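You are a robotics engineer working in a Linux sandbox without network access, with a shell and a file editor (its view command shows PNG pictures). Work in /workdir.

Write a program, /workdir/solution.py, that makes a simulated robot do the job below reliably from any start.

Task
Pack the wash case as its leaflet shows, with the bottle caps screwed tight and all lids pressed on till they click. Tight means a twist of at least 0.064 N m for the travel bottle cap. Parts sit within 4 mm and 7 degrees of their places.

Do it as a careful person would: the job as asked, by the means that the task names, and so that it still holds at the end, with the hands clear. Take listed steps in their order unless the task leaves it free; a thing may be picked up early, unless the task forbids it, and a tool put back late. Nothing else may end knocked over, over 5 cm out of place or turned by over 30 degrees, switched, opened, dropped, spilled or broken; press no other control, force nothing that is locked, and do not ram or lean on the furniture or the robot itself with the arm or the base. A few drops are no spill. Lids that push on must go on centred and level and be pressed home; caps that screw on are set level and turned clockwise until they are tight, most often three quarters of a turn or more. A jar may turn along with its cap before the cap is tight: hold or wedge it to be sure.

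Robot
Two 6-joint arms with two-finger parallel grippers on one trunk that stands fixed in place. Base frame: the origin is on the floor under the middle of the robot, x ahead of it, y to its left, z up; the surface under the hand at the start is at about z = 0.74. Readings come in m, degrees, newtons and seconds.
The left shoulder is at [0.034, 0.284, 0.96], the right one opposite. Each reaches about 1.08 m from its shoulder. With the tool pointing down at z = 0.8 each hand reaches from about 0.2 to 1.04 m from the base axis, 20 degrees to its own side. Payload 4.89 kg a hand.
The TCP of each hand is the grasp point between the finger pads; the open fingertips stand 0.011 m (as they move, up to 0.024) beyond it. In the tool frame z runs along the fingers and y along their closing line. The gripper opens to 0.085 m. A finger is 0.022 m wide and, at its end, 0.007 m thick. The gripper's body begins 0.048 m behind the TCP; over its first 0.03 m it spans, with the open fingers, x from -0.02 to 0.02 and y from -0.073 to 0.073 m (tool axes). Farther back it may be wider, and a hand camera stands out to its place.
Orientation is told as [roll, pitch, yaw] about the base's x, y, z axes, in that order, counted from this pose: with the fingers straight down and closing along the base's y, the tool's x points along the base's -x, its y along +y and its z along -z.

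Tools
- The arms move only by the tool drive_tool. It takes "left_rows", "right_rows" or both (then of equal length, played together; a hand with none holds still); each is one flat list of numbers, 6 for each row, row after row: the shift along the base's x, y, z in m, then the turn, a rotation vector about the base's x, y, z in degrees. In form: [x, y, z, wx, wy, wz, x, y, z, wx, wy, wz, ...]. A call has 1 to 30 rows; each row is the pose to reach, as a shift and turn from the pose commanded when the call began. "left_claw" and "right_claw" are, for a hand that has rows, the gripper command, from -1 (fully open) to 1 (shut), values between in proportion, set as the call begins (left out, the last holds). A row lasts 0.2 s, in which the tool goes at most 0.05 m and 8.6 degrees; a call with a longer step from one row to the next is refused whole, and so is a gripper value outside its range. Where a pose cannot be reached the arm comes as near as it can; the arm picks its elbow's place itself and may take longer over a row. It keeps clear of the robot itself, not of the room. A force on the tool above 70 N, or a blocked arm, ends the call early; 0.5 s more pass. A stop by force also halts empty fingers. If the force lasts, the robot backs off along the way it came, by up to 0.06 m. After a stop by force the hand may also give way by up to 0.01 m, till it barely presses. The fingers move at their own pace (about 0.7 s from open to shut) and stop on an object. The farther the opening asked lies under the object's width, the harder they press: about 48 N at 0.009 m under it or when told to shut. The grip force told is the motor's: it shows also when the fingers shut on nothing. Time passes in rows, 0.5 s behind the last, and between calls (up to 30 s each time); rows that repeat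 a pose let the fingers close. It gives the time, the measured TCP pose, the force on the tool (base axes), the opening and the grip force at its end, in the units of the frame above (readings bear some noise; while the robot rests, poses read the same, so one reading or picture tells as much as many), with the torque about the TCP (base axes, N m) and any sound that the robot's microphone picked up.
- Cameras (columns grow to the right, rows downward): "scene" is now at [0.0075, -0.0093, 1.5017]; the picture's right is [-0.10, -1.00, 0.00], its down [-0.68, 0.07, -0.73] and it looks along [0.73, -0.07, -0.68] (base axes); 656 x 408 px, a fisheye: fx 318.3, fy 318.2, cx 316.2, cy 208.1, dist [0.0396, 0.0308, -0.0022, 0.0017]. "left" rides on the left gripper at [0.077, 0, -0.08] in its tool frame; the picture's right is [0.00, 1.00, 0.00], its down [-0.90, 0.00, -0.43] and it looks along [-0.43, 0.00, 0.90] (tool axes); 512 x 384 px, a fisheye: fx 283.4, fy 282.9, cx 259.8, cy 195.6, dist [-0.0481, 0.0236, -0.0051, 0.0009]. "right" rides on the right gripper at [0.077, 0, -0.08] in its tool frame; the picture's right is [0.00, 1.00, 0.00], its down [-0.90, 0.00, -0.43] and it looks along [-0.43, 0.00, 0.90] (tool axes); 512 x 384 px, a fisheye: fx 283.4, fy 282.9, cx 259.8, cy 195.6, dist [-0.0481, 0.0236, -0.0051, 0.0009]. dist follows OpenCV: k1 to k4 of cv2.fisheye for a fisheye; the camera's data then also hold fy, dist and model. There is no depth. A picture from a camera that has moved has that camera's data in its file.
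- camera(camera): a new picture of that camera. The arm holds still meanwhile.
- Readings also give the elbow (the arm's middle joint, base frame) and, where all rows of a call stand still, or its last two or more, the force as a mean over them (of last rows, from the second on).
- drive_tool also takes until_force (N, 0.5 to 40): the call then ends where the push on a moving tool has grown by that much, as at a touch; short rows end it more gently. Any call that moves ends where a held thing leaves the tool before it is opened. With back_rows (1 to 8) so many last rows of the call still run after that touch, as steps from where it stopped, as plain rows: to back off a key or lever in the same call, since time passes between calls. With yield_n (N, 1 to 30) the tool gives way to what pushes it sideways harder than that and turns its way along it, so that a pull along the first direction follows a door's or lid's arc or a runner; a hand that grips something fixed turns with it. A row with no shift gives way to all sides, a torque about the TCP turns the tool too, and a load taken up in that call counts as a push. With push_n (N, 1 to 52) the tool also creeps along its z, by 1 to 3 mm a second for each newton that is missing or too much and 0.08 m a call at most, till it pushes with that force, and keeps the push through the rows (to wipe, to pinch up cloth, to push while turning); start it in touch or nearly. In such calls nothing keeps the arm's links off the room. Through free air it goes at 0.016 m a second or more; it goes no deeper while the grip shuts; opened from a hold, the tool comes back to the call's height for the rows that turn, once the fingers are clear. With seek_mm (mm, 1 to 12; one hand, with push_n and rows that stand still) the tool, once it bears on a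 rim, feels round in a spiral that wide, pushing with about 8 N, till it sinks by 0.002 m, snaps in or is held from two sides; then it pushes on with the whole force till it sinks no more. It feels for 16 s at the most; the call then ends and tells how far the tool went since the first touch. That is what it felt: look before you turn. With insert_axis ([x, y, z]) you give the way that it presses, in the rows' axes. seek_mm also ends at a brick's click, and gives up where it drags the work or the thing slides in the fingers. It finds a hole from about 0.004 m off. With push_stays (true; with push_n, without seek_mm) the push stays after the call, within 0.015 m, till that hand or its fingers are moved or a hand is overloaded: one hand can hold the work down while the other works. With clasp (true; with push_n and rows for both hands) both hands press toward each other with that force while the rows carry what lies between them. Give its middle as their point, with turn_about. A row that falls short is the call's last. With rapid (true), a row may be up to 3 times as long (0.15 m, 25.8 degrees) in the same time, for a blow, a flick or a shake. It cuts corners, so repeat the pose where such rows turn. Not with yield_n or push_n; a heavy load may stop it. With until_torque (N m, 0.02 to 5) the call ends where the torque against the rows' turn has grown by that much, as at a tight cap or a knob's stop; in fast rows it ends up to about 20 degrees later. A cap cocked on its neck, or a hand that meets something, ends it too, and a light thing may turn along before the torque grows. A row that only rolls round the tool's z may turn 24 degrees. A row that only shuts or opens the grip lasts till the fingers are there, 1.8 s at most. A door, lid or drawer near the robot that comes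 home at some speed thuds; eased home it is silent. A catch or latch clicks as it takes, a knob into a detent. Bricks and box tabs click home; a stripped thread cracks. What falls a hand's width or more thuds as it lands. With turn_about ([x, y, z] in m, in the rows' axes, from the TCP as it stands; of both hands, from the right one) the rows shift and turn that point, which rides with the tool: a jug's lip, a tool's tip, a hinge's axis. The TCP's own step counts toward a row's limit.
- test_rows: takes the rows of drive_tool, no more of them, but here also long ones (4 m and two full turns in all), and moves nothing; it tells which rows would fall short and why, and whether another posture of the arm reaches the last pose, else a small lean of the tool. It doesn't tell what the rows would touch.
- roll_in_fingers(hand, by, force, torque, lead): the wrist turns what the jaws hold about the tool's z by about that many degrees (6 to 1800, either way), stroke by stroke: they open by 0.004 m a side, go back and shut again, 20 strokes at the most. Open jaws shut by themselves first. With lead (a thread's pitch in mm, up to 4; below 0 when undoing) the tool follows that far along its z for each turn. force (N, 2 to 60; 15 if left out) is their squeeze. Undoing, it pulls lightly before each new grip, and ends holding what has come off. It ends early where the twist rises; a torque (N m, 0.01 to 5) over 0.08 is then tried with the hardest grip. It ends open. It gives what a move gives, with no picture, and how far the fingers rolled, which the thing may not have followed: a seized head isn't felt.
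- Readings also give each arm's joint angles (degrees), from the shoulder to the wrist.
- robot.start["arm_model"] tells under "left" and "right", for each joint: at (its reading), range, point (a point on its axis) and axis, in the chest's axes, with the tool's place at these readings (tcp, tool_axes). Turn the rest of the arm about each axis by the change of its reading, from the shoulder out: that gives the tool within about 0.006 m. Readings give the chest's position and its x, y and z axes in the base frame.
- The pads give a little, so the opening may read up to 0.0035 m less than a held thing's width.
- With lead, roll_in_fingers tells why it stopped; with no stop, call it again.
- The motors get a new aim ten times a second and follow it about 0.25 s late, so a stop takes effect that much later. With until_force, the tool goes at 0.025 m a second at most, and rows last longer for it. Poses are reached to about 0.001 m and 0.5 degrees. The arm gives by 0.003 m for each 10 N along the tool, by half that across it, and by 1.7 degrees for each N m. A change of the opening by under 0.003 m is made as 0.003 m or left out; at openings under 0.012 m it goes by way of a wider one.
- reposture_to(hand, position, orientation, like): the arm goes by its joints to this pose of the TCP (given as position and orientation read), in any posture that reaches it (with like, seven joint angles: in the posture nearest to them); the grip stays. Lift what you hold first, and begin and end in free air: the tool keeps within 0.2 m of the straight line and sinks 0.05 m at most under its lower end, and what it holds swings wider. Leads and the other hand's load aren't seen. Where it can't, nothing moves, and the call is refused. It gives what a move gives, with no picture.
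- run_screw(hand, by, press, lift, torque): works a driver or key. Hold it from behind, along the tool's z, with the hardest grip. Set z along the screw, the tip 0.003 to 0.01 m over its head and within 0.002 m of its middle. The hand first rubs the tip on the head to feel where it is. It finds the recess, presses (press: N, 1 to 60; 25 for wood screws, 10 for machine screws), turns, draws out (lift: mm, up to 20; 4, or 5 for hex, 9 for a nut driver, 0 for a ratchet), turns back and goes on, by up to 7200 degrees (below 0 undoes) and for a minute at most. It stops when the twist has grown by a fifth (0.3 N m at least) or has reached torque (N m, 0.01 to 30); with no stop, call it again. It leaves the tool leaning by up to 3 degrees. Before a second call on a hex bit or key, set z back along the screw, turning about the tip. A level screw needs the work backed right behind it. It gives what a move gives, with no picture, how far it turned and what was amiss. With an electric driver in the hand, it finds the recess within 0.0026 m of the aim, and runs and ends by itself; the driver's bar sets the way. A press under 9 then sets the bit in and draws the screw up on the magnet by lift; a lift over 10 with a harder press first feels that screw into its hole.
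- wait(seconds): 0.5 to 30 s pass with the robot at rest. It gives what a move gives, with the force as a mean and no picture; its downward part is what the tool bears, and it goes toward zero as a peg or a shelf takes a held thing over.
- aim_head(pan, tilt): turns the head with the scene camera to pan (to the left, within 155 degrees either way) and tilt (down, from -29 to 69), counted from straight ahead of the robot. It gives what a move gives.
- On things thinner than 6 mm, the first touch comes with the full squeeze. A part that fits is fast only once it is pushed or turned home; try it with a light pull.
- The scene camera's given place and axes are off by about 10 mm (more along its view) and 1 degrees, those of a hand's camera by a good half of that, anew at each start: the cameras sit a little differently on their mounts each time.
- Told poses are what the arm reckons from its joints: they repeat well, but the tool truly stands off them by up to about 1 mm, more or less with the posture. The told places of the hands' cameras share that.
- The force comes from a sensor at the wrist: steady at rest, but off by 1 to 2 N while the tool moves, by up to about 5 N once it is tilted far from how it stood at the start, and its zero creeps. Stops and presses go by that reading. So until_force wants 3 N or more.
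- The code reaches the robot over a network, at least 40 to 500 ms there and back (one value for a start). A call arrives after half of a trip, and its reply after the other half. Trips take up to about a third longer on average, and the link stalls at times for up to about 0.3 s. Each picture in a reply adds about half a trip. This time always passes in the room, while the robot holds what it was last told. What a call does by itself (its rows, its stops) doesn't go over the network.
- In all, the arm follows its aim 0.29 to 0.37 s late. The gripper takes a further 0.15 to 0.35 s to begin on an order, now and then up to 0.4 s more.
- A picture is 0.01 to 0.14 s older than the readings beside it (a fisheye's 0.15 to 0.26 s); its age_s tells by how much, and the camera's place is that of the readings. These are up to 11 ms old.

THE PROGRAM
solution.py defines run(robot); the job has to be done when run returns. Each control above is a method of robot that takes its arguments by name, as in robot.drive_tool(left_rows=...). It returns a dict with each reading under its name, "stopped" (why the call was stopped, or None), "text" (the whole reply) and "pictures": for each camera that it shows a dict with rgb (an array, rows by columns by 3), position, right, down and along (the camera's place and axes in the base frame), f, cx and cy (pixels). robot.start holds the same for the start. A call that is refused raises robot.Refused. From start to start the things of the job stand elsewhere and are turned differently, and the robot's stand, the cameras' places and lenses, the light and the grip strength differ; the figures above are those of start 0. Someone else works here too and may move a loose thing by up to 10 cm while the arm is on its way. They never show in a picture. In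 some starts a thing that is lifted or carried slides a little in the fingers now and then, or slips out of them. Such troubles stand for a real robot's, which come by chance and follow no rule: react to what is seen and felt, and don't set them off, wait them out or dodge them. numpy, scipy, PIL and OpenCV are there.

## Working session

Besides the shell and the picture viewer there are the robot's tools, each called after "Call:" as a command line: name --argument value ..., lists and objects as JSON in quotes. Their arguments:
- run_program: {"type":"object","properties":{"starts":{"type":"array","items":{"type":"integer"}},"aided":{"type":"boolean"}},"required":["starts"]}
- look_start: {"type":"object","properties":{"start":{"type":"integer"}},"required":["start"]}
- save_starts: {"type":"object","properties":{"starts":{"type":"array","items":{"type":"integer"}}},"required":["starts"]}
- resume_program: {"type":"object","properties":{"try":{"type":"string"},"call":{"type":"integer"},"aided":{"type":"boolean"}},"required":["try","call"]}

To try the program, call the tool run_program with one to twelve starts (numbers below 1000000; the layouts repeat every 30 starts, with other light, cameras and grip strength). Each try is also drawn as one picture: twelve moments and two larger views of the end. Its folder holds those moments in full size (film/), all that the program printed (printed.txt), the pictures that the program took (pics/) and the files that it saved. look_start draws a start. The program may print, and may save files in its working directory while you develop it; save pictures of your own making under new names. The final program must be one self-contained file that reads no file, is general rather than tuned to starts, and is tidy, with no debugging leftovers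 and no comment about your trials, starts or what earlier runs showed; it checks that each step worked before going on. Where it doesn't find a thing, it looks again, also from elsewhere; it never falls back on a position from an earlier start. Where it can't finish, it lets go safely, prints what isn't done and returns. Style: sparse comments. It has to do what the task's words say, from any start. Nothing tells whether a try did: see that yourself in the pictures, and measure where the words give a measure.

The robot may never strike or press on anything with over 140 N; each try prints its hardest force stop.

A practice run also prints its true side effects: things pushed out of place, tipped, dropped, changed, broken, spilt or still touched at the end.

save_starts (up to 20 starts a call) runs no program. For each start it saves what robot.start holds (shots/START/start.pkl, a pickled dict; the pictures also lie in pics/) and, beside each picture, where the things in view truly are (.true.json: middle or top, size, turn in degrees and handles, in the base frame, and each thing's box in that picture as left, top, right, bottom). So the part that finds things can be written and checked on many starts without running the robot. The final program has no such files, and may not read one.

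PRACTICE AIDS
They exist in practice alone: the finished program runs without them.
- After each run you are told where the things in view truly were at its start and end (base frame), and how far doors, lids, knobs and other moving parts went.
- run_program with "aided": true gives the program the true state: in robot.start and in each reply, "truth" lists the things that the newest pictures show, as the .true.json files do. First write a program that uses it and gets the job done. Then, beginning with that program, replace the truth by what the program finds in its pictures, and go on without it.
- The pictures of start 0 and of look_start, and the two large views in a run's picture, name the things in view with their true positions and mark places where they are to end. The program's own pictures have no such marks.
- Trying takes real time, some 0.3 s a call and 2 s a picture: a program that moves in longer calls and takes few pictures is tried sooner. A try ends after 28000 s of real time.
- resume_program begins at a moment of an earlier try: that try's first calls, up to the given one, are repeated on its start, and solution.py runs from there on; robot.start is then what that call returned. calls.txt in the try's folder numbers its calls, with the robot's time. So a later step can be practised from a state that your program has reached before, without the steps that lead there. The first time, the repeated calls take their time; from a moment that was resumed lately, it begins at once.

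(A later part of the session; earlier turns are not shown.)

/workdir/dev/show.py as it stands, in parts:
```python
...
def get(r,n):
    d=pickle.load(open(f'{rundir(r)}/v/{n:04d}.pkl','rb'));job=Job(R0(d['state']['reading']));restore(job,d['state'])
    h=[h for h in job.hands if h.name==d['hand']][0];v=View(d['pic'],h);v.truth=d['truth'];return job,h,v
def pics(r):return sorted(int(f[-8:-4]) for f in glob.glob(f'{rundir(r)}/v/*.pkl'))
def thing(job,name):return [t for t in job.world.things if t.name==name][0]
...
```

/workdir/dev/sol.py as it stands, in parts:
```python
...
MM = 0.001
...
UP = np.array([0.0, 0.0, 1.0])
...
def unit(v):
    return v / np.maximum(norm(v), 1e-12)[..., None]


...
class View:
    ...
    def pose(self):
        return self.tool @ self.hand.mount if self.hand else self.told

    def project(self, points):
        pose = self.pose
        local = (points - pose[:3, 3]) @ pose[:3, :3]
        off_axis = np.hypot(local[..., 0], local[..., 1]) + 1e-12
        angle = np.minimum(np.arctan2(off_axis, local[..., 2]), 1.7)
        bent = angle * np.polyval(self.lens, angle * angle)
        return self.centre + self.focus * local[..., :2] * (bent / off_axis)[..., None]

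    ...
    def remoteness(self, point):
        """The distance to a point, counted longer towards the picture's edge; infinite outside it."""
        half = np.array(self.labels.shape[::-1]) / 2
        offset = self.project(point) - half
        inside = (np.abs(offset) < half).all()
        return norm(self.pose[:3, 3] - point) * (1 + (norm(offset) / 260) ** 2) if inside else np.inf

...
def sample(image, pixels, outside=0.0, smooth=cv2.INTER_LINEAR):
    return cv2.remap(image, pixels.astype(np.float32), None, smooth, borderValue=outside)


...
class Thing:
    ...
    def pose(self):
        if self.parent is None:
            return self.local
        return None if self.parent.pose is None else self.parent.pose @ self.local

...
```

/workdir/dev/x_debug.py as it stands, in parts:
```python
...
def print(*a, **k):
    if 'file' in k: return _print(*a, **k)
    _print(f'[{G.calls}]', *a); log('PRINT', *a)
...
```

View /workdir/pics/m.png

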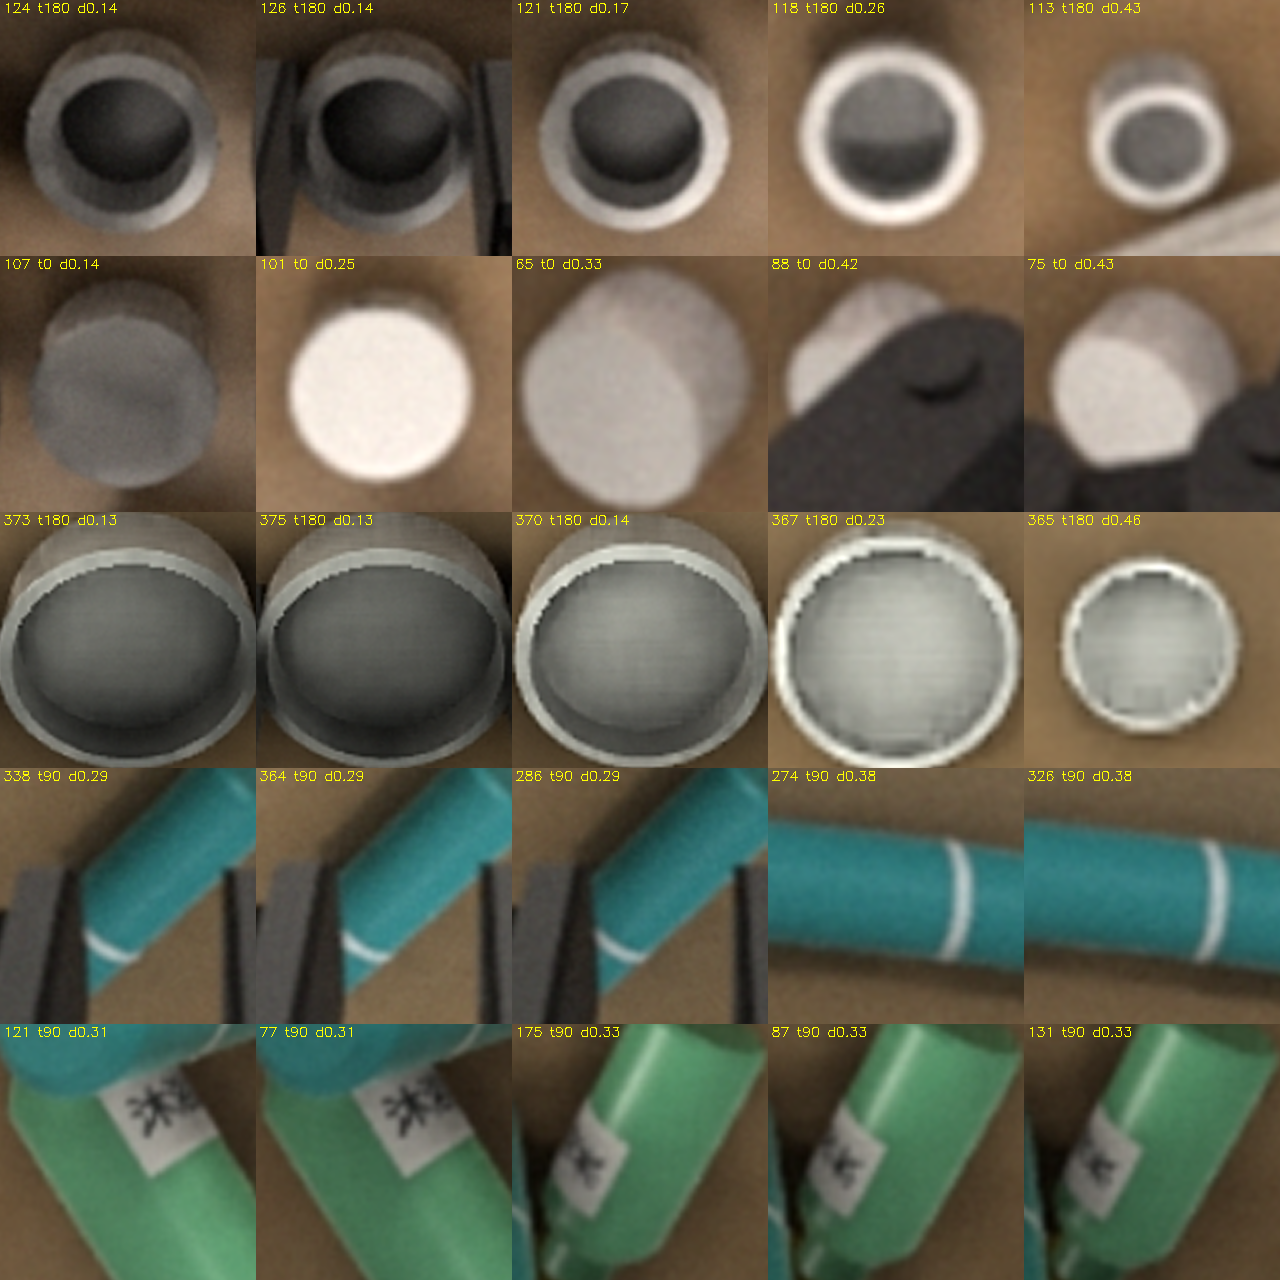

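```bash
cd /workdir/dev; cat > /tmp/t.py <<'E'
import sys; sys.path.insert(0,'/workdir/dev')
from show import *
for r in ('029_start20','029_start5','029_start15','029_start14'):
  for n in pics(r)[:14]:
    job,h,v=get(r,n);j2=get(r,pics(r)[16])[0];v.hand.mount=[x for x in j2.hands if x.name==h.name][0].mount
    t=thing(j2,'toothbrush tube')
    if t.pose is None or v.remoteness(t.middle)>.5:continue
    d=unit((v.pose[:3,3]-t.middle)*(1,1,0));z=np.arange(0,98,.5)*MM;p=t.pose[:3,3]+d*.0126+z[:,None]*UP
    el=np.degrees(np.arcsin(unit(v.pose[:3,3]-t.middle)[2]))
    if el>65:continue
    c=sample(v.rgb[...,0],v.project(p)[None])[0];k=c[10:-10].argmax()+10;print(r,n,round(el),z[k]*1e3,c[k],np.median(c))
E
python3 /tmp/t.py | head -12; cat t9.py | head -40
```

```text
029_start5 11 32 60.5 158.5 38.765625
029_start5 16 64 59.50000000000001 92.99219 31.996094
029_start5 26 32 60.5 146.80078 43.825195
from t3 import *
def world():
    T={'wash case':Thing('wash case',CASE)}
    for name,kind,host,seat in PACKING:T[name]=Thing(name,kind,T[host],seat)
    return World(list(T.values()))
def tname(t):
    return 'travel bottle cap' if t.kind is CAP else 'cream pot lid' if t.kind is POT_LID else {'soap dish':'travel soap dish','soap':'guest soap'}.get(t.name,t.name)
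def err(t,truth):
    u=min([u for u in truth if u['name']==tname(t)],key=lambda u:norm(t.pose[:2,3]-u['centre'][:2]))
    k=1 if t.kind is CASE else 2
    return norm(t.pose[:2,3]-u['centre'][:2])/MM,wrap(k*(yaw_of(t.pose)-u['yaw']))/k*t.kind.oblong
if __name__=='__main__':
  for n in (0,1,2,3,4,5,6,7,8,9,10,14):
    d,hands,views,truth,_=calib(n);t0=time.time()
    w=world();w.table=find_table(views,d['table']);w.leaflet=find_leaflet(views,w.table)
    P=pickle.load(open(f'/workdir/shots/{n}/start.pkl','rb'))['pictures'];l0=find_leaflet([View(p) for p in P.values()],d['table'])
    L=inverse(w.table)@w.leaflet
    w.search(views)
    print(n,'leaflet',L[:2,3],round(yaw_of(L),1),'start',(l0-w.leaflet)[:2,3],round(yaw_of(l0)-yaw_of(w.leaflet)),'missing',[t.name for t in w.missing()],round(time.time()-t0,1))
    print('   ',' '.join('%.1f/%.1f'%err(t,truth) if t.kind.oblong else '%.1f'%err(t,truth)[0] for t in w.known()),'hollow',[round(float(hollowness(t.pose,views)),2) for t in w.known() if t.kind.colour=='red'])
    print('   ',' '.join('%.2f'%w.measure(t,views,NEARLY,reach=8).share for t in w.known()))
    for v in views:
        for t in w.known():
            if v.remoteness(t.middle)<.55:
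                f=w.measure(t,[v],NEARLY,reach=8)
                if f.absent or (f.sure and norm(f.pose[:3,3]-t.pose[:3,3])>.004):print('      ',v.hand.name,v.tag,t.name,f.matched,f.shown,norm(f.pose[:3,3]-t.pose[:3,3]).round(4),v.remoteness(t.middle).round(2))
```

```bash
cd /workdir/dev; wc -l src/*; cat build.sh; cat cfg.json; cat src/10_base.py src/20_parts.py
```

```text
   94 src/10_base.py
  121 src/20_parts.py
  118 src/30_view.py
  175 src/35_fit.py
   84 src/40_arm.py
  285 src/45_world.py
  206 src/50_hand.py
  103 src/55_plan.py
  440 src/60_job.py
 1626 total
#!/bin/bash
cd /workdir/dev
python3 - "$@" <<'PY'
import glob,sys
parts=[open(f).read().strip('\n') for f in sorted(glob.glob('src/*.py'))]
src='\n\n\n'.join(parts)+'\n'
open('sol.py','w').write(src)
if len(sys.argv)>1:
    extra=''.join('\n\n'+open(f).read() for f in sys.argv[1:] if f!='final')
    open('../solution.py','w').write(src+extra)
PY
{}
"""Packs the wash case as its leaflet shows, guided by the hand cameras and by touch."""
from dataclasses import dataclass, field
from functools import lru_cache

import cv2
import numpy as np
from scipy.ndimage import gaussian_filter1d
from scipy.sparse import csgraph, csr_matrix
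from scipy.spatial.transform import Rotation

MM = 0.001
TABLE = 0.74
UP = np.array([0.0, 0.0, 1.0])
FINGERS_DOWN = np.diag([-1.0, 1.0, -1.0, 1.0])


class Trouble(Exception):
    """A step did not work out."""


class Moved(Trouble):
    """Things no longer stand as they did when the step was planned."""


# ---------------------------------------------------------------- poses

def frame(shift=(0, 0, 0), turn=(0, 0, 0)):
    """Pose from a shift in metres and a rotation vector in degrees."""
    pose = np.eye(4)
    pose[:3, :3] = cv2.Rodrigues(np.radians(np.asarray(turn, float)))[0]
    pose[:3, 3] = shift
    return pose


def upright(x=0.0, y=0.0, z=0.0, yaw=0.0):
    return frame((x, y, z), (0, 0, yaw))


def tool_pose(position, yaw, pitch=0.0, roll=0.0):
    return upright(*position, yaw) @ frame(turn=(0, pitch, 0)) @ frame(turn=(roll, 0, 0)) @ FINGERS_DOWN


def tool_angles(pose):
    return Rotation.from_matrix((pose @ FINGERS_DOWN)[:3, :3]).as_euler("ZYX", degrees=True)


def shifted(pose, shift):
    change = np.zeros(np.shape(shift)[:-1] + (4, 4))
    change[..., :3, 3] = shift
    return pose + change


def lifted(pose, height):
    return shifted(pose, np.multiply.outer(height, UP))


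def nudged(pose, shift, turn):
    """The pose shifted along, and turned in its place about, the base's axes."""
    return frame(pose[:3, 3] + shift, turn) @ shifted(pose, -pose[:3, 3])


def turn_between(a, b):
    return Rotation.from_matrix(b[:3, :3] @ a[:3, :3].T).as_rotvec(degrees=True)


def put(pose, points):
    return points @ np.swapaxes(pose[..., :3, :3], -1, -2) + pose[..., None, :3, 3]


def yaw_of(pose):
    return np.degrees(np.arctan2(pose[1, 0], pose[0, 0]))


def lean_of(pose):
    return np.degrees(np.arccos(np.clip(pose[2, 2], -1, 1)))


def wrap(angle):
    return (angle + 180) % 360 - 180


def norm(v):
    return np.linalg.norm(v, axis=-1)


def unit(v):
    return v / np.maximum(norm(v), 1e-12)[..., None]


def dot(a, b):
    return (a * b).sum(-1)


inverse = np.linalg.inv
# ---------------------------------------------------------------- the things, in millimetres

CIRCLE = np.array([(np.cos(angle), np.sin(angle)) for angle in (np.arange(40) + 0.5) * np.pi / 20])


class Solid:
    """A rounded box or cylinder; each level is a height and how far the side is set in there."""

    def __init__(self, half_x, half_y, radius, levels, x=0.0, y=0.0):
        corners = np.sign(CIRCLE) * (half_x - radius, half_y - radius) + (x, y)
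        self.points = MM * np.vstack([np.c_[corners + (radius - inset) * CIRCLE, np.full(40, z)]
                                      for z, inset in levels])
        low, high = levels[0][0], levels[-1][0]
        self.middle = MM * np.array([x, y, (low + high) / 2])
        self.core = MM * np.array([half_x - radius, half_y - radius])
        self.radius, self.half_height = MM * radius, MM * (high - low) / 2

    def distance(self, points):
        offset = np.abs(points - self.middle)
        x, y = offset[..., 0] - self.core[0], offset[..., 1] - self.core[1]
        side = np.hypot(np.maximum(x, 0), np.maximum(y, 0)) + np.minimum(np.maximum(x, y), 0) - self.radius
        top = offset[..., 2] - self.half_height
        return np.hypot(np.maximum(side, 0), np.maximum(top, 0)) + np.minimum(np.maximum(side, top), 0)

    def skin(self):
        """Points all over the surface, on the faces as well as at the corners."""
        axes = [np.linspace(-half, half, int(half / 0.01) + 2) for half in (*self.core + self.radius, self.half_height)]
        grid = self.middle + np.stack(np.meshgrid(*axes), -1).reshape(-1, 3)
        return np.vstack([self.points[::2], grid[np.abs(self.distance(grid)) < MM]])


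def cylinder(radius, levels, x=0.0, y=0.0):
    return Solid(radius, radius, radius, levels, x, y)


@dataclass
class Hold:
    """A way to grip a part: its width there, the height of the fingertips, the way across it."""
    width: float
    tips: float
    yaw: float = 0.0
    aside: float = 0.0
    cost: float = 0.0


@dataclass
class Kind:
    colour: str
    seen: list
    holds: list = field(default_factory=list)
    squeeze: float = 8.0
    oblong: bool = False
    unseen: list = field(default_factory=list)
    holes: list = field(default_factory=list)

    def __post_init__(self):
        self.solids = self.seen + self.unseen
        self.points = np.vstack([solid.points for solid in self.solids])
        self.skin = np.vstack([solid.skin() for solid in self.solids])
        self.height = self.points[:, 2].max()
        self.radius = norm(self.points[:, :2]).max()

    def distance(self, points):
        return np.min([solid.distance(points) for solid in self.solids], axis=0)


def bottle(colour):
    return Kind(colour, [cylinder(18, [(0, 1), (1, 0), (64, 0), (70, 5)]), cylinder(10.5, [(70, 0), (83, 0)])],
                [Hold(36, 42)])


def pot(colour):
    return Kind(colour, [cylinder(21, [(0, 1), (1, 0), (20.5, 0)]), cylinder(17.3, [(20, 0), (27.8, 0)])],
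                [Hold(42, 11.5)], squeeze=3.5)


TUBE = Kind("teal", [cylinder(12.6, [(0, 2), (2, 0), (94, 0), (96.8, 1.2), (98, 4)])], [Hold(25.5, 68)])
CAP = Kind("white", [cylinder(15, [(0, 0), (19.5, 0), (20.5, 1)])], [Hold(30, 6)])
POT_LID = Kind("white", [cylinder(21, [(0, 0), (15.6, 0), (16.3, 0.7)])], [Hold(42, 3.5)])
DISH = Kind("red", [Solid(40, 28, 5, [(0, 1.4), (1.4, 0), (10, 0)]), Solid(36.8, 24.8, 2, [(10, 0), (18.5, 0)])],
            [Hold(73.5, 11.5, 90, aside, abs(aside) / 30) for aside in (0, -15, 15)], oblong=True)
SOAP = Kind("soap", [Solid(31, 19, 7.5, [(0, 7), (2, 2), (7, 0), (17, 0), (22, 2), (24, 7)])],
            [Hold(62, 11, 90), Hold(38, 11, cost=0.5)], squeeze=4.5, oblong=True)
DISH_LID = Kind("red", [Solid(39.9, 27.9, 5, [(0, 0.5), (0.5, 0), (17.6, 0), (20.4, 1.2), (21.6, 4)])],
                [Hold(80, 10, 90, aside, abs(aside) / 30) for aside in (0, -19, 19)], oblong=True)
CASE_LID = Kind("navy", [Solid(39.1, 6.4, 1, [(105.3, 0), (114, 0)])]
                + [Solid(4.5, 6.4, 1, [(90, 0), (106, 0)], x) for x in (-34.6, 34.6)],
                [Hold(13.5, 94)], squeeze=14, oblong=True, unseen=[Solid(109, 71.5, 8, [(0, 0), (90, 0)])])
CASE = Kind("tray", [Solid(105.2, 67.8, 6, [(25, 0), (34, 0)])], oblong=True,
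            unseen=[Solid(109, 71.5, 8, [(0, 0), (25, 0)])],
            holes=[(-74.2, 32.3, 18.7), (-22.1, 32.3, 18.7), (30.1, 32.3, 18.7), (79.4, 32.3, 13.7)])


@dataclass
class Seat:
    """Where a part's foot belongs on its host; how much higher it stands on the rim, and when just set in."""
    x: float
    y: float
    z: float
    rim: float
    loose: float = 0.0
    fasten: str = ""


# The leaflet's steps in their order: name, kind, host, seat.
PACKING = [
    ("shampoo bottle", bottle("pink"), "wash case", Seat(-74.2, 32.3, 8, 26)),
    ("shower gel bottle", bottle("green"), "wash case", Seat(-22.1, 32.3, 8, 26)),
    ("conditioner bottle", bottle("yellow"), "wash case", Seat(30.1, 32.3, 8, 26)),
    *[(f"{name} bottle's cap", CAP, f"{name} bottle", Seat(0, 0, 70, 13, 5, "screw"))
      for name in ("shampoo", "shower gel", "conditioner")],
    ("toothbrush tube", TUBE, "wash case", Seat(79.4, 32.3, 5, 29)),
    ("day cream pot", pot("orange"), "wash case", Seat(-74.2, -31.1, 25, 9)),
    ("night cream pot", pot("purple"), "wash case", Seat(-19.1, -31.1, 25, 9)),
    *[(f"{name} cream pot's lid", POT_LID, f"{name} cream pot", Seat(0, 0, 22, 6, 1, "press"))
      for name in ("day", "night")],
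    ("soap dish", DISH, "wash case", Seat(54.1, -31.1, 26, 8)),
    ("soap", SOAP, "soap dish", Seat(0, 0, 5, 14, 3.5)),
    ("soap dish lid", DISH_LID, "soap dish", Seat(0, 0, 12, 7, 1, "press")),
    ("wash case lid", CASE_LID, "wash case", Seat(0, 0, 24, 10, 1, "press")),
]
```

```bash
cd /workdir/dev; cat src/30_view.py src/35_fit.py
```

```text
# ---------------------------------------------------------------- pictures

# Log red/green and log blue/green against the table's wood: a span, its tolerance, the least brightness.
COLOURS = {
    "wood": ((0.03, -0.05), (-0.02, 0.04), 0.03, -1.0),
    "pink": ((0.12, 0.35), (0.65, 0.57), 0.06, -1.5),
    "green": ((-0.42, 0.10), (-0.95, -0.10), 0.065, -1.8),
    "yellow": ((-0.10, -0.27), (0.02, -1.30), 0.07, -1.5),
    "orange": ((0.20, -0.20), (0.50, -0.85), 0.08, -1.8),
    "peach": ((0.11, -0.02), (0.26, -0.10), 0.035, -0.4),
    "purple": ((-0.04, 0.55), (0.22, 1.15), 0.07, -1.8),
    "teal": ((-0.55, 0.27), (-1.20, 0.30), 0.065, -1.8),
    "red": ((0.32, 0.23), (1.10, 0.24), 0.07, -1.5),
    "soap": ((-0.13, 0.115), (-0.165, 0.16), 0.02, -0.8),
    "white": ((-0.16, 0.235), (-0.205, 0.285), 0.02, -0.6),
    "tray": ((-0.245, 0.33), (-0.285, 0.37), 0.02, -0.9),
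    "navy": ((-0.33, 0.48), (-0.47, 0.66), 0.05, -2.2),
}

# What glare or shade can make of a colour, and how far that counts.
ALIKE = {"white": {"soap": 0.6}, "tray": {"white": 0.6}, "red": {"pink": 0.8}, "orange": {"peach": 0.9, "red": 0.6}}


def label_colours(rgb):
    logs = np.log(cv2.GaussianBlur(rgb, (0, 0), 0.8) + 8)
    tone = np.dstack([logs[..., 0] - logs[..., 1], logs[..., 2] - logs[..., 1], logs.max(-1)])
    sample = tone[::3, ::3].reshape(-1, 3)
    sample = sample[sample[:, 2] > 3.7]
    wood = np.array([0.205, -0.30, 4.7])
    for spread in (0.2, 0.12, 0.08):
        near = norm(sample[:, :2] - wood[:2]) < spread
        if near.sum() > 100:
            wood = np.median(sample[near], axis=0)
    a, b, light = cv2.split((tone - wood).astype(np.float32))
    best = np.full(a.shape, 3.0, np.float32)
    labels = np.full(a.shape, -1, np.int8)
    for index, ((a0, b0), (a1, b1), tolerance, darkest) in enumerate(COLOURS.values()):
        da, db = a1 - a0, b1 - b0
        along = np.clip(((a - a0) * da + (b - b0) * db) / (da * da + db * db), 0, 1)
        miss = np.hypot(a - a0 - along * da, b - b0 - along * db) / tolerance
        better = (miss < best) & (light > darkest)
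        best[better], labels[better] = miss[better], index
    return labels, light


def told_pose(picture):
    u, _, v = np.linalg.svd(np.c_[picture["right"], picture["down"], picture["along"]])
    pose = frame(picture["position"])
    pose[:3, :3] = u @ v
    return pose


class View:
    """A picture with its lens and place; a hand's picture also knows where the fingers were."""

    def __init__(self, picture, hand=None):
        self.rgb = np.asarray(picture["rgb"], np.float32)
        self.labels, self.light = label_colours(self.rgb)
        self.told = told_pose(picture)
        self.focus = np.array([picture["f"], picture["fy"]])
        self.centre = np.array([picture["cx"], picture["cy"]])
        self.lens = np.r_[np.asarray(picture["dist"], float)[::-1], 1.0]
        self.hand = hand
        if hand:
            self.tool, self.opening = hand.pose, hand.opening

    @property
    def pose(self):
        return self.tool @ self.hand.mount if self.hand else self.told

    def project(self, points):
        pose = self.pose
        local = (points - pose[:3, 3]) @ pose[:3, :3]
        off_axis = np.hypot(local[..., 0], local[..., 1]) + 1e-12
        angle = np.minimum(np.arctan2(off_axis, local[..., 2]), 1.7)
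        bent = angle * np.polyval(self.lens, angle * angle)
        return self.centre + self.focus * local[..., :2] * (bent / off_axis)[..., None]

    def rays(self, pixels):
        offset = (pixels - self.centre) / self.focus
        angle = norm(offset)
        for _ in range(6):
            angle = norm(offset) / np.polyval(self.lens, angle * angle)
        return np.c_[unit(offset) * np.sin(angle)[:, None], np.cos(angle)] @ self.pose[:3, :3].T

    def edges(self):
        """The direction of the edges as a doubled angle, of length near 1 on the crest of a clear one."""
        logs = np.log(cv2.GaussianBlur(self.rgb, (0, 0), 1.2) + 8)
        doubled = ((cv2.Sobel(logs, -1, 1, 0) + 1j * cv2.Sobel(logs, -1, 0, 1)) ** 2).sum(-1)
        doubled /= cv2.dilate(np.abs(doubled), np.ones((5, 5))) + 0.2
        return np.dstack([doubled.real, doubled.imag]).astype(np.float32)

    def remoteness(self, point):
        """The distance to a point, counted longer towards the picture's edge; infinite outside it."""
        half = np.array(self.labels.shape[::-1]) / 2
        offset = self.project(point) - half
        inside = (np.abs(offset) < half).all()
        return norm(self.pose[:3, 3] - point) * (1 + (norm(offset) / 260) ** 2) if inside else np.inf

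    def where(self, colour):
        weights = {colour: 1.0, **ALIKE.get(colour, {})}
        return np.array([weights.get(name, 0) for name in COLOURS] + [0], np.float32)[self.labels]

    def cover(self, clouds, grow=0):
        """Mask of the pixels that convex point clouds cover."""
        mask = np.zeros(self.labels.shape, np.uint8)
        for cloud in clouds:
            hull = cv2.convexHull(self.project(cloud).astype(np.float32))
            cv2.fillConvexPoly(mask, np.round(hull * 8).astype(np.int32), 1, shift=3)
        return widened(mask, grow)


def widened(image, cells):
    return cv2.dilate(image, cv2.getStructuringElement(cv2.MORPH_ELLIPSE, (2 * cells + 1,) * 2))


def sample(image, pixels, outside=0.0, smooth=cv2.INTER_LINEAR):
    return cv2.remap(image, pixels.astype(np.float32), None, smooth, borderValue=outside)
# ---------------------------------------------------------------- fitting shapes to pictures

def outline(view, kind, pose, count=90):
    """Points along a thing's silhouette, with its direction there, in the base frame."""
    to_camera = inverse(view.pose) @ pose
    hulls = []
    for solid in kind.seen:
        local = put(to_camera, solid.points)
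        if local[:, 2].min() < 0.01:
            return np.zeros((0, 3)), np.zeros((0, 3))
        flat = local[:, :2] / local[:, 2:]
        order = cv2.convexHull(flat.astype(np.float32), returnPoints=False).ravel()
        order = np.r_[order, order[0]]
        hulls.append((solid.points[order], flat[order]))
    spacing = sum(norm(np.diff(flat, axis=0)).sum() for _, flat in hulls) / (3 * count)
    points, directions = [], []
    for ring, seen in hulls:
        run = np.r_[0, np.cumsum(norm(np.diff(seen, axis=0)))]
        marks = np.arange(spacing / 2, run[-1], spacing)
        here = np.stack([np.interp(marks, run, axis) for axis in ring.T], -1)
        along = unit(np.diff(ring, axis=0)[np.searchsorted(run, marks) - 1])
        local = put(to_camera, here)
        keep = np.ones(len(here), bool)
        for other, flat in hulls:
            if other is not ring:
                sides = unit(np.diff(flat, axis=0))
                offset = (local[:, :2] / local[:, 2:])[:, None] - flat[:-1]
                keep &= (sides[:, 0] * offset[..., 1] - sides[:, 1] * offset[..., 0]).min(1) < -0.002
        points.append(here[keep])
        directions.append(along[keep])
    chosen = np.linspace(0, sum(map(len, points)), count, endpoint=False).astype(int)
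    points, directions = [np.vstack(points)[chosen]], [np.vstack(directions)[chosen]]
    for x, y, radius in kind.holes:
        points.append(np.c_[MM * ((x, y) + radius * CIRCLE), np.full(len(CIRCLE), kind.height)])
        directions.append(np.c_[CIRCLE[:, ::-1] * (-1, 1), np.zeros(len(CIRCLE))])
    return put(pose, np.vstack(points)), np.vstack(directions) @ pose[:3, :3].T


def trace(view, own, hidden, points, directions, reach, lenient=False):
    """Looks across an outline for the edge of the colour `own`; if lenient, any clear edge will do instead.

    Gives the visible points, their normals in the picture, and the pixels of the edge (NaN if none).
    """
    pixels = view.project(points)
    height, width = hidden.shape
    column, row = np.clip(np.round(pixels).astype(int), 0, (width - 1, height - 1)).T
    shown = (hidden[row, column] == 0) & (np.abs(pixels - (width / 2, height / 2)) < (width / 2 - 5, height / 2 - 5)).all(1)
    points, pixels = points[shown], pixels[shown]
    if not len(points):
        return points, pixels, pixels
    along = unit(view.project(points + 1e-4 * directions[shown]) - pixels)
    normals = along[:, ::-1] * (1, -1)
    steps = np.arange(-reach - 4, reach + 4.1, 0.5)
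    line = pixels[:, None] + normals[:, None] * steps[:, None]
    colour = sum(sample(view.rgb, line + aside * along[:, None], smooth=cv2.INTER_CUBIC) for aside in (-1.3, 0, 1.3))
    colour = (colour + np.roll(colour, 1, 1) + np.roll(colour, -1, 1)) / 9
    own = cv2.blur(sample(own, line), (4, 1))
    change = np.roll(colour, -1, 1) - np.roll(colour, 1, 1)
    # Shading changes brightness, the edge changes hue too: brightness counts less.
    brighter = dot(change, unit(np.roll(colour, 4, 1) + 1))
    strength = np.sqrt(np.maximum(dot(change, change) - 0.92 * brighter ** 2, 0))
    before, after = np.roll(strength, 1, 1), np.roll(strength, -1, 1)
    contrast = np.roll(own, 5, 1) - 0.8 * np.roll(own, -5, 1)
    usable = (contrast > 0.3) & (strength > 1.2)
    if lenient:
        usable |= (contrast > -0.2) & (strength > max(2.5, 3.5 * np.percentile(strength, 30)))
    usable &= (strength >= before) & (strength > after) & (np.abs(steps) <= reach) & (sample(hidden, line, 1) == 0)
    score = usable * np.maximum(contrast, 0.25) * np.sqrt(strength) * np.exp(-0.5 * (steps / reach) ** 2)
    best = np.arange(len(points)), score.argmax(1)
    bend = np.minimum(before[best] + after[best] - 2 * strength[best], -1e-6)
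    offset = steps[best[1]] + 0.25 * (before[best] - after[best]) / bend
    return points, normals, pixels + normals * np.where(usable[best], offset, np.nan)[:, None]


@dataclass
class Fit:
    pose: np.ndarray
    shown: int
    matched: int

    @property
    def share(self):
        return self.matched / (self.shown + 5)

    @property
    def sure(self):
        return self.matched >= 28 and self.share >= 0.52

    @property
    def absent(self):
        return self.shown >= 45 and self.share < 0.25


def fit(kind, pose, views, masks, give, about=None, floor=0.0, reach=12.0, lenient=False, calibrate=False):
    """Moves `pose` till the outline lies on the edges in all views.

    `give` is how far it is expected to move along (mm) and round (degrees) the axes of `about`.
    With `calibrate`, the mount of the views' camera is corrected as well.
    """
    about = pose if about is None else about
    relative = inverse(about) @ pose
    scale = np.r_[give, np.array([8, 8, 8, 1, 1, 1]) * calibrate] * np.tile(np.repeat([MM, np.pi / 180], 3), 2)
    owns = [view.where(kind.colour) for view in views]
    state = np.zeros(12)
    hand = views[0].hand
    mount = hand.mount if calibrate else None
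    for span in np.maximum(reach * 0.6 ** np.arange(np.ceil(np.log(reach / 2) / np.log(1 / 0.6)) + 2), 2):
        rows, misses, shown = [], [], 0
        for view, own, hidden in zip(views, owns, masks):
            points, directions = outline(view, kind, pose, 160 if kind is CASE else 90)
            above = points[:, 2] > floor
            points, normals, edges = trace(view, own, hidden, points[above], directions[above], span, lenient)
            shown += len(points)
            found = np.isfinite(edges[:, 0])
            points, normals, edges = points[found], normals[found], edges[found]
            pixels = view.project(points)
            slope = dot(view.project(points + 1e-5 * np.eye(3)[:, None]) - pixels, normals).T / 1e-5
            pivot, camera = (pose @ inverse(relative))[:3, 3], view.pose
            rows.append(np.c_[slope @ about[:3, :3], np.cross(points - pivot, slope) @ about[:3, :3],
                              -slope @ camera[:3, :3], -np.cross(points - camera[:3, 3], slope) @ camera[:3, :3]])
            misses.append(dot(edges - pixels, normals))
        rows, misses = np.vstack(rows) * scale, np.concatenate(misses)
        step = np.zeros(12)
        for tolerance in (1.0, 0.5, 0.25, 0.25):
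            weighted = rows.T / (1 + ((misses - rows @ step) / (span * tolerance)) ** 2)
            step = np.linalg.solve(weighted @ rows + np.eye(12), weighted @ misses - state)
        state += step
        change = state * scale
        pose = about @ frame(change[:3], np.degrees(change[3:6])) @ relative
        if calibrate:
            hand.mount = mount @ frame(change[6:9], np.degrees(change[9:]))
    return Fit(pose, shown, int((np.abs(misses - rows @ step) < 1.1).sum()))


class Imprint:
    """The edges that a part shows when just gripped, from which to tell how it has slid between the pads."""

    def __init__(self, part, view, hidden):
        edges = view.edges()
        own = view.cover([put(part.pose, solid.points) for solid in part.kind.seen], 2) > hidden
        rows, columns = np.argwhere(own & (norm(edges) > 0.55)).T
        chosen = slice(None, None, len(rows) // 500 + 1)
        self.edges = edges[rows[chosen], columns[chosen]]
        rays = view.rays(np.c_[columns, rows][chosen])
        points = view.pose[:3, 3] + rays[:, None] * np.arange(0.05, 0.25, MM / 2)[:, None]
        gaps = np.min([solid.distance(put(inverse(part.pose), points)) for solid in part.kind.seen], axis=0)
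        points = points[np.arange(len(points)), np.maximum(gaps, 0).argmin(1)]
        self.points = put(inverse(part.pose), points)
        pads = part.pose @ upright(0, part.hold.aside * MM, (part.hold.tips + 8) * MM)
        pads = upright(*pads[:3, 3], tool_angles(view.tool)[0])
        self.pads_in_tool, self.part_in_pads = inverse(view.tool) @ pads, inverse(pads) @ part.pose

    def slid(self, slides):
        """The part's poses in the tool frame after slides: across and up (mm), and round the closing line."""
        poses = np.tile(np.eye(4), (len(slides), 1, 1))
        poses[:, :3, :3] = Rotation.from_euler("y", slides[:, 2:], degrees=True).as_matrix()
        poses[:, (0, 2), 3] = slides[:, :2] * MM
        return self.pads_in_tool @ poses @ self.part_in_pads

    def follow(self, view, local):
        """The part's pose in the tool frame if one matches clearly better than `local`, else None."""
        if len(self.points) < 30:
            return None
        edges = view.edges()

        def match(poses):
            return dot(sample(edges, view.project(put(view.tool @ poses, self.points))), self.edges).mean(1)

        best = np.array([0, -5, 0])
        for steps, size in ((8, 1.0), (3, 0.3)):
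            grid = np.stack(np.meshgrid(*[np.arange(-steps, steps + 1)] * 3), -1).reshape(-1, 3)
            slides = best + grid * size * (0.7, 1.0, 1.5)
            scores = match(self.slid(slides)) - 0.012 * norm(slides / (1.5, 4, 3))
            best = slides[scores.argmax()]
        return self.slid(best[None])[0] if match(local[None])[0] < 0.72 * scores.max() else None
```

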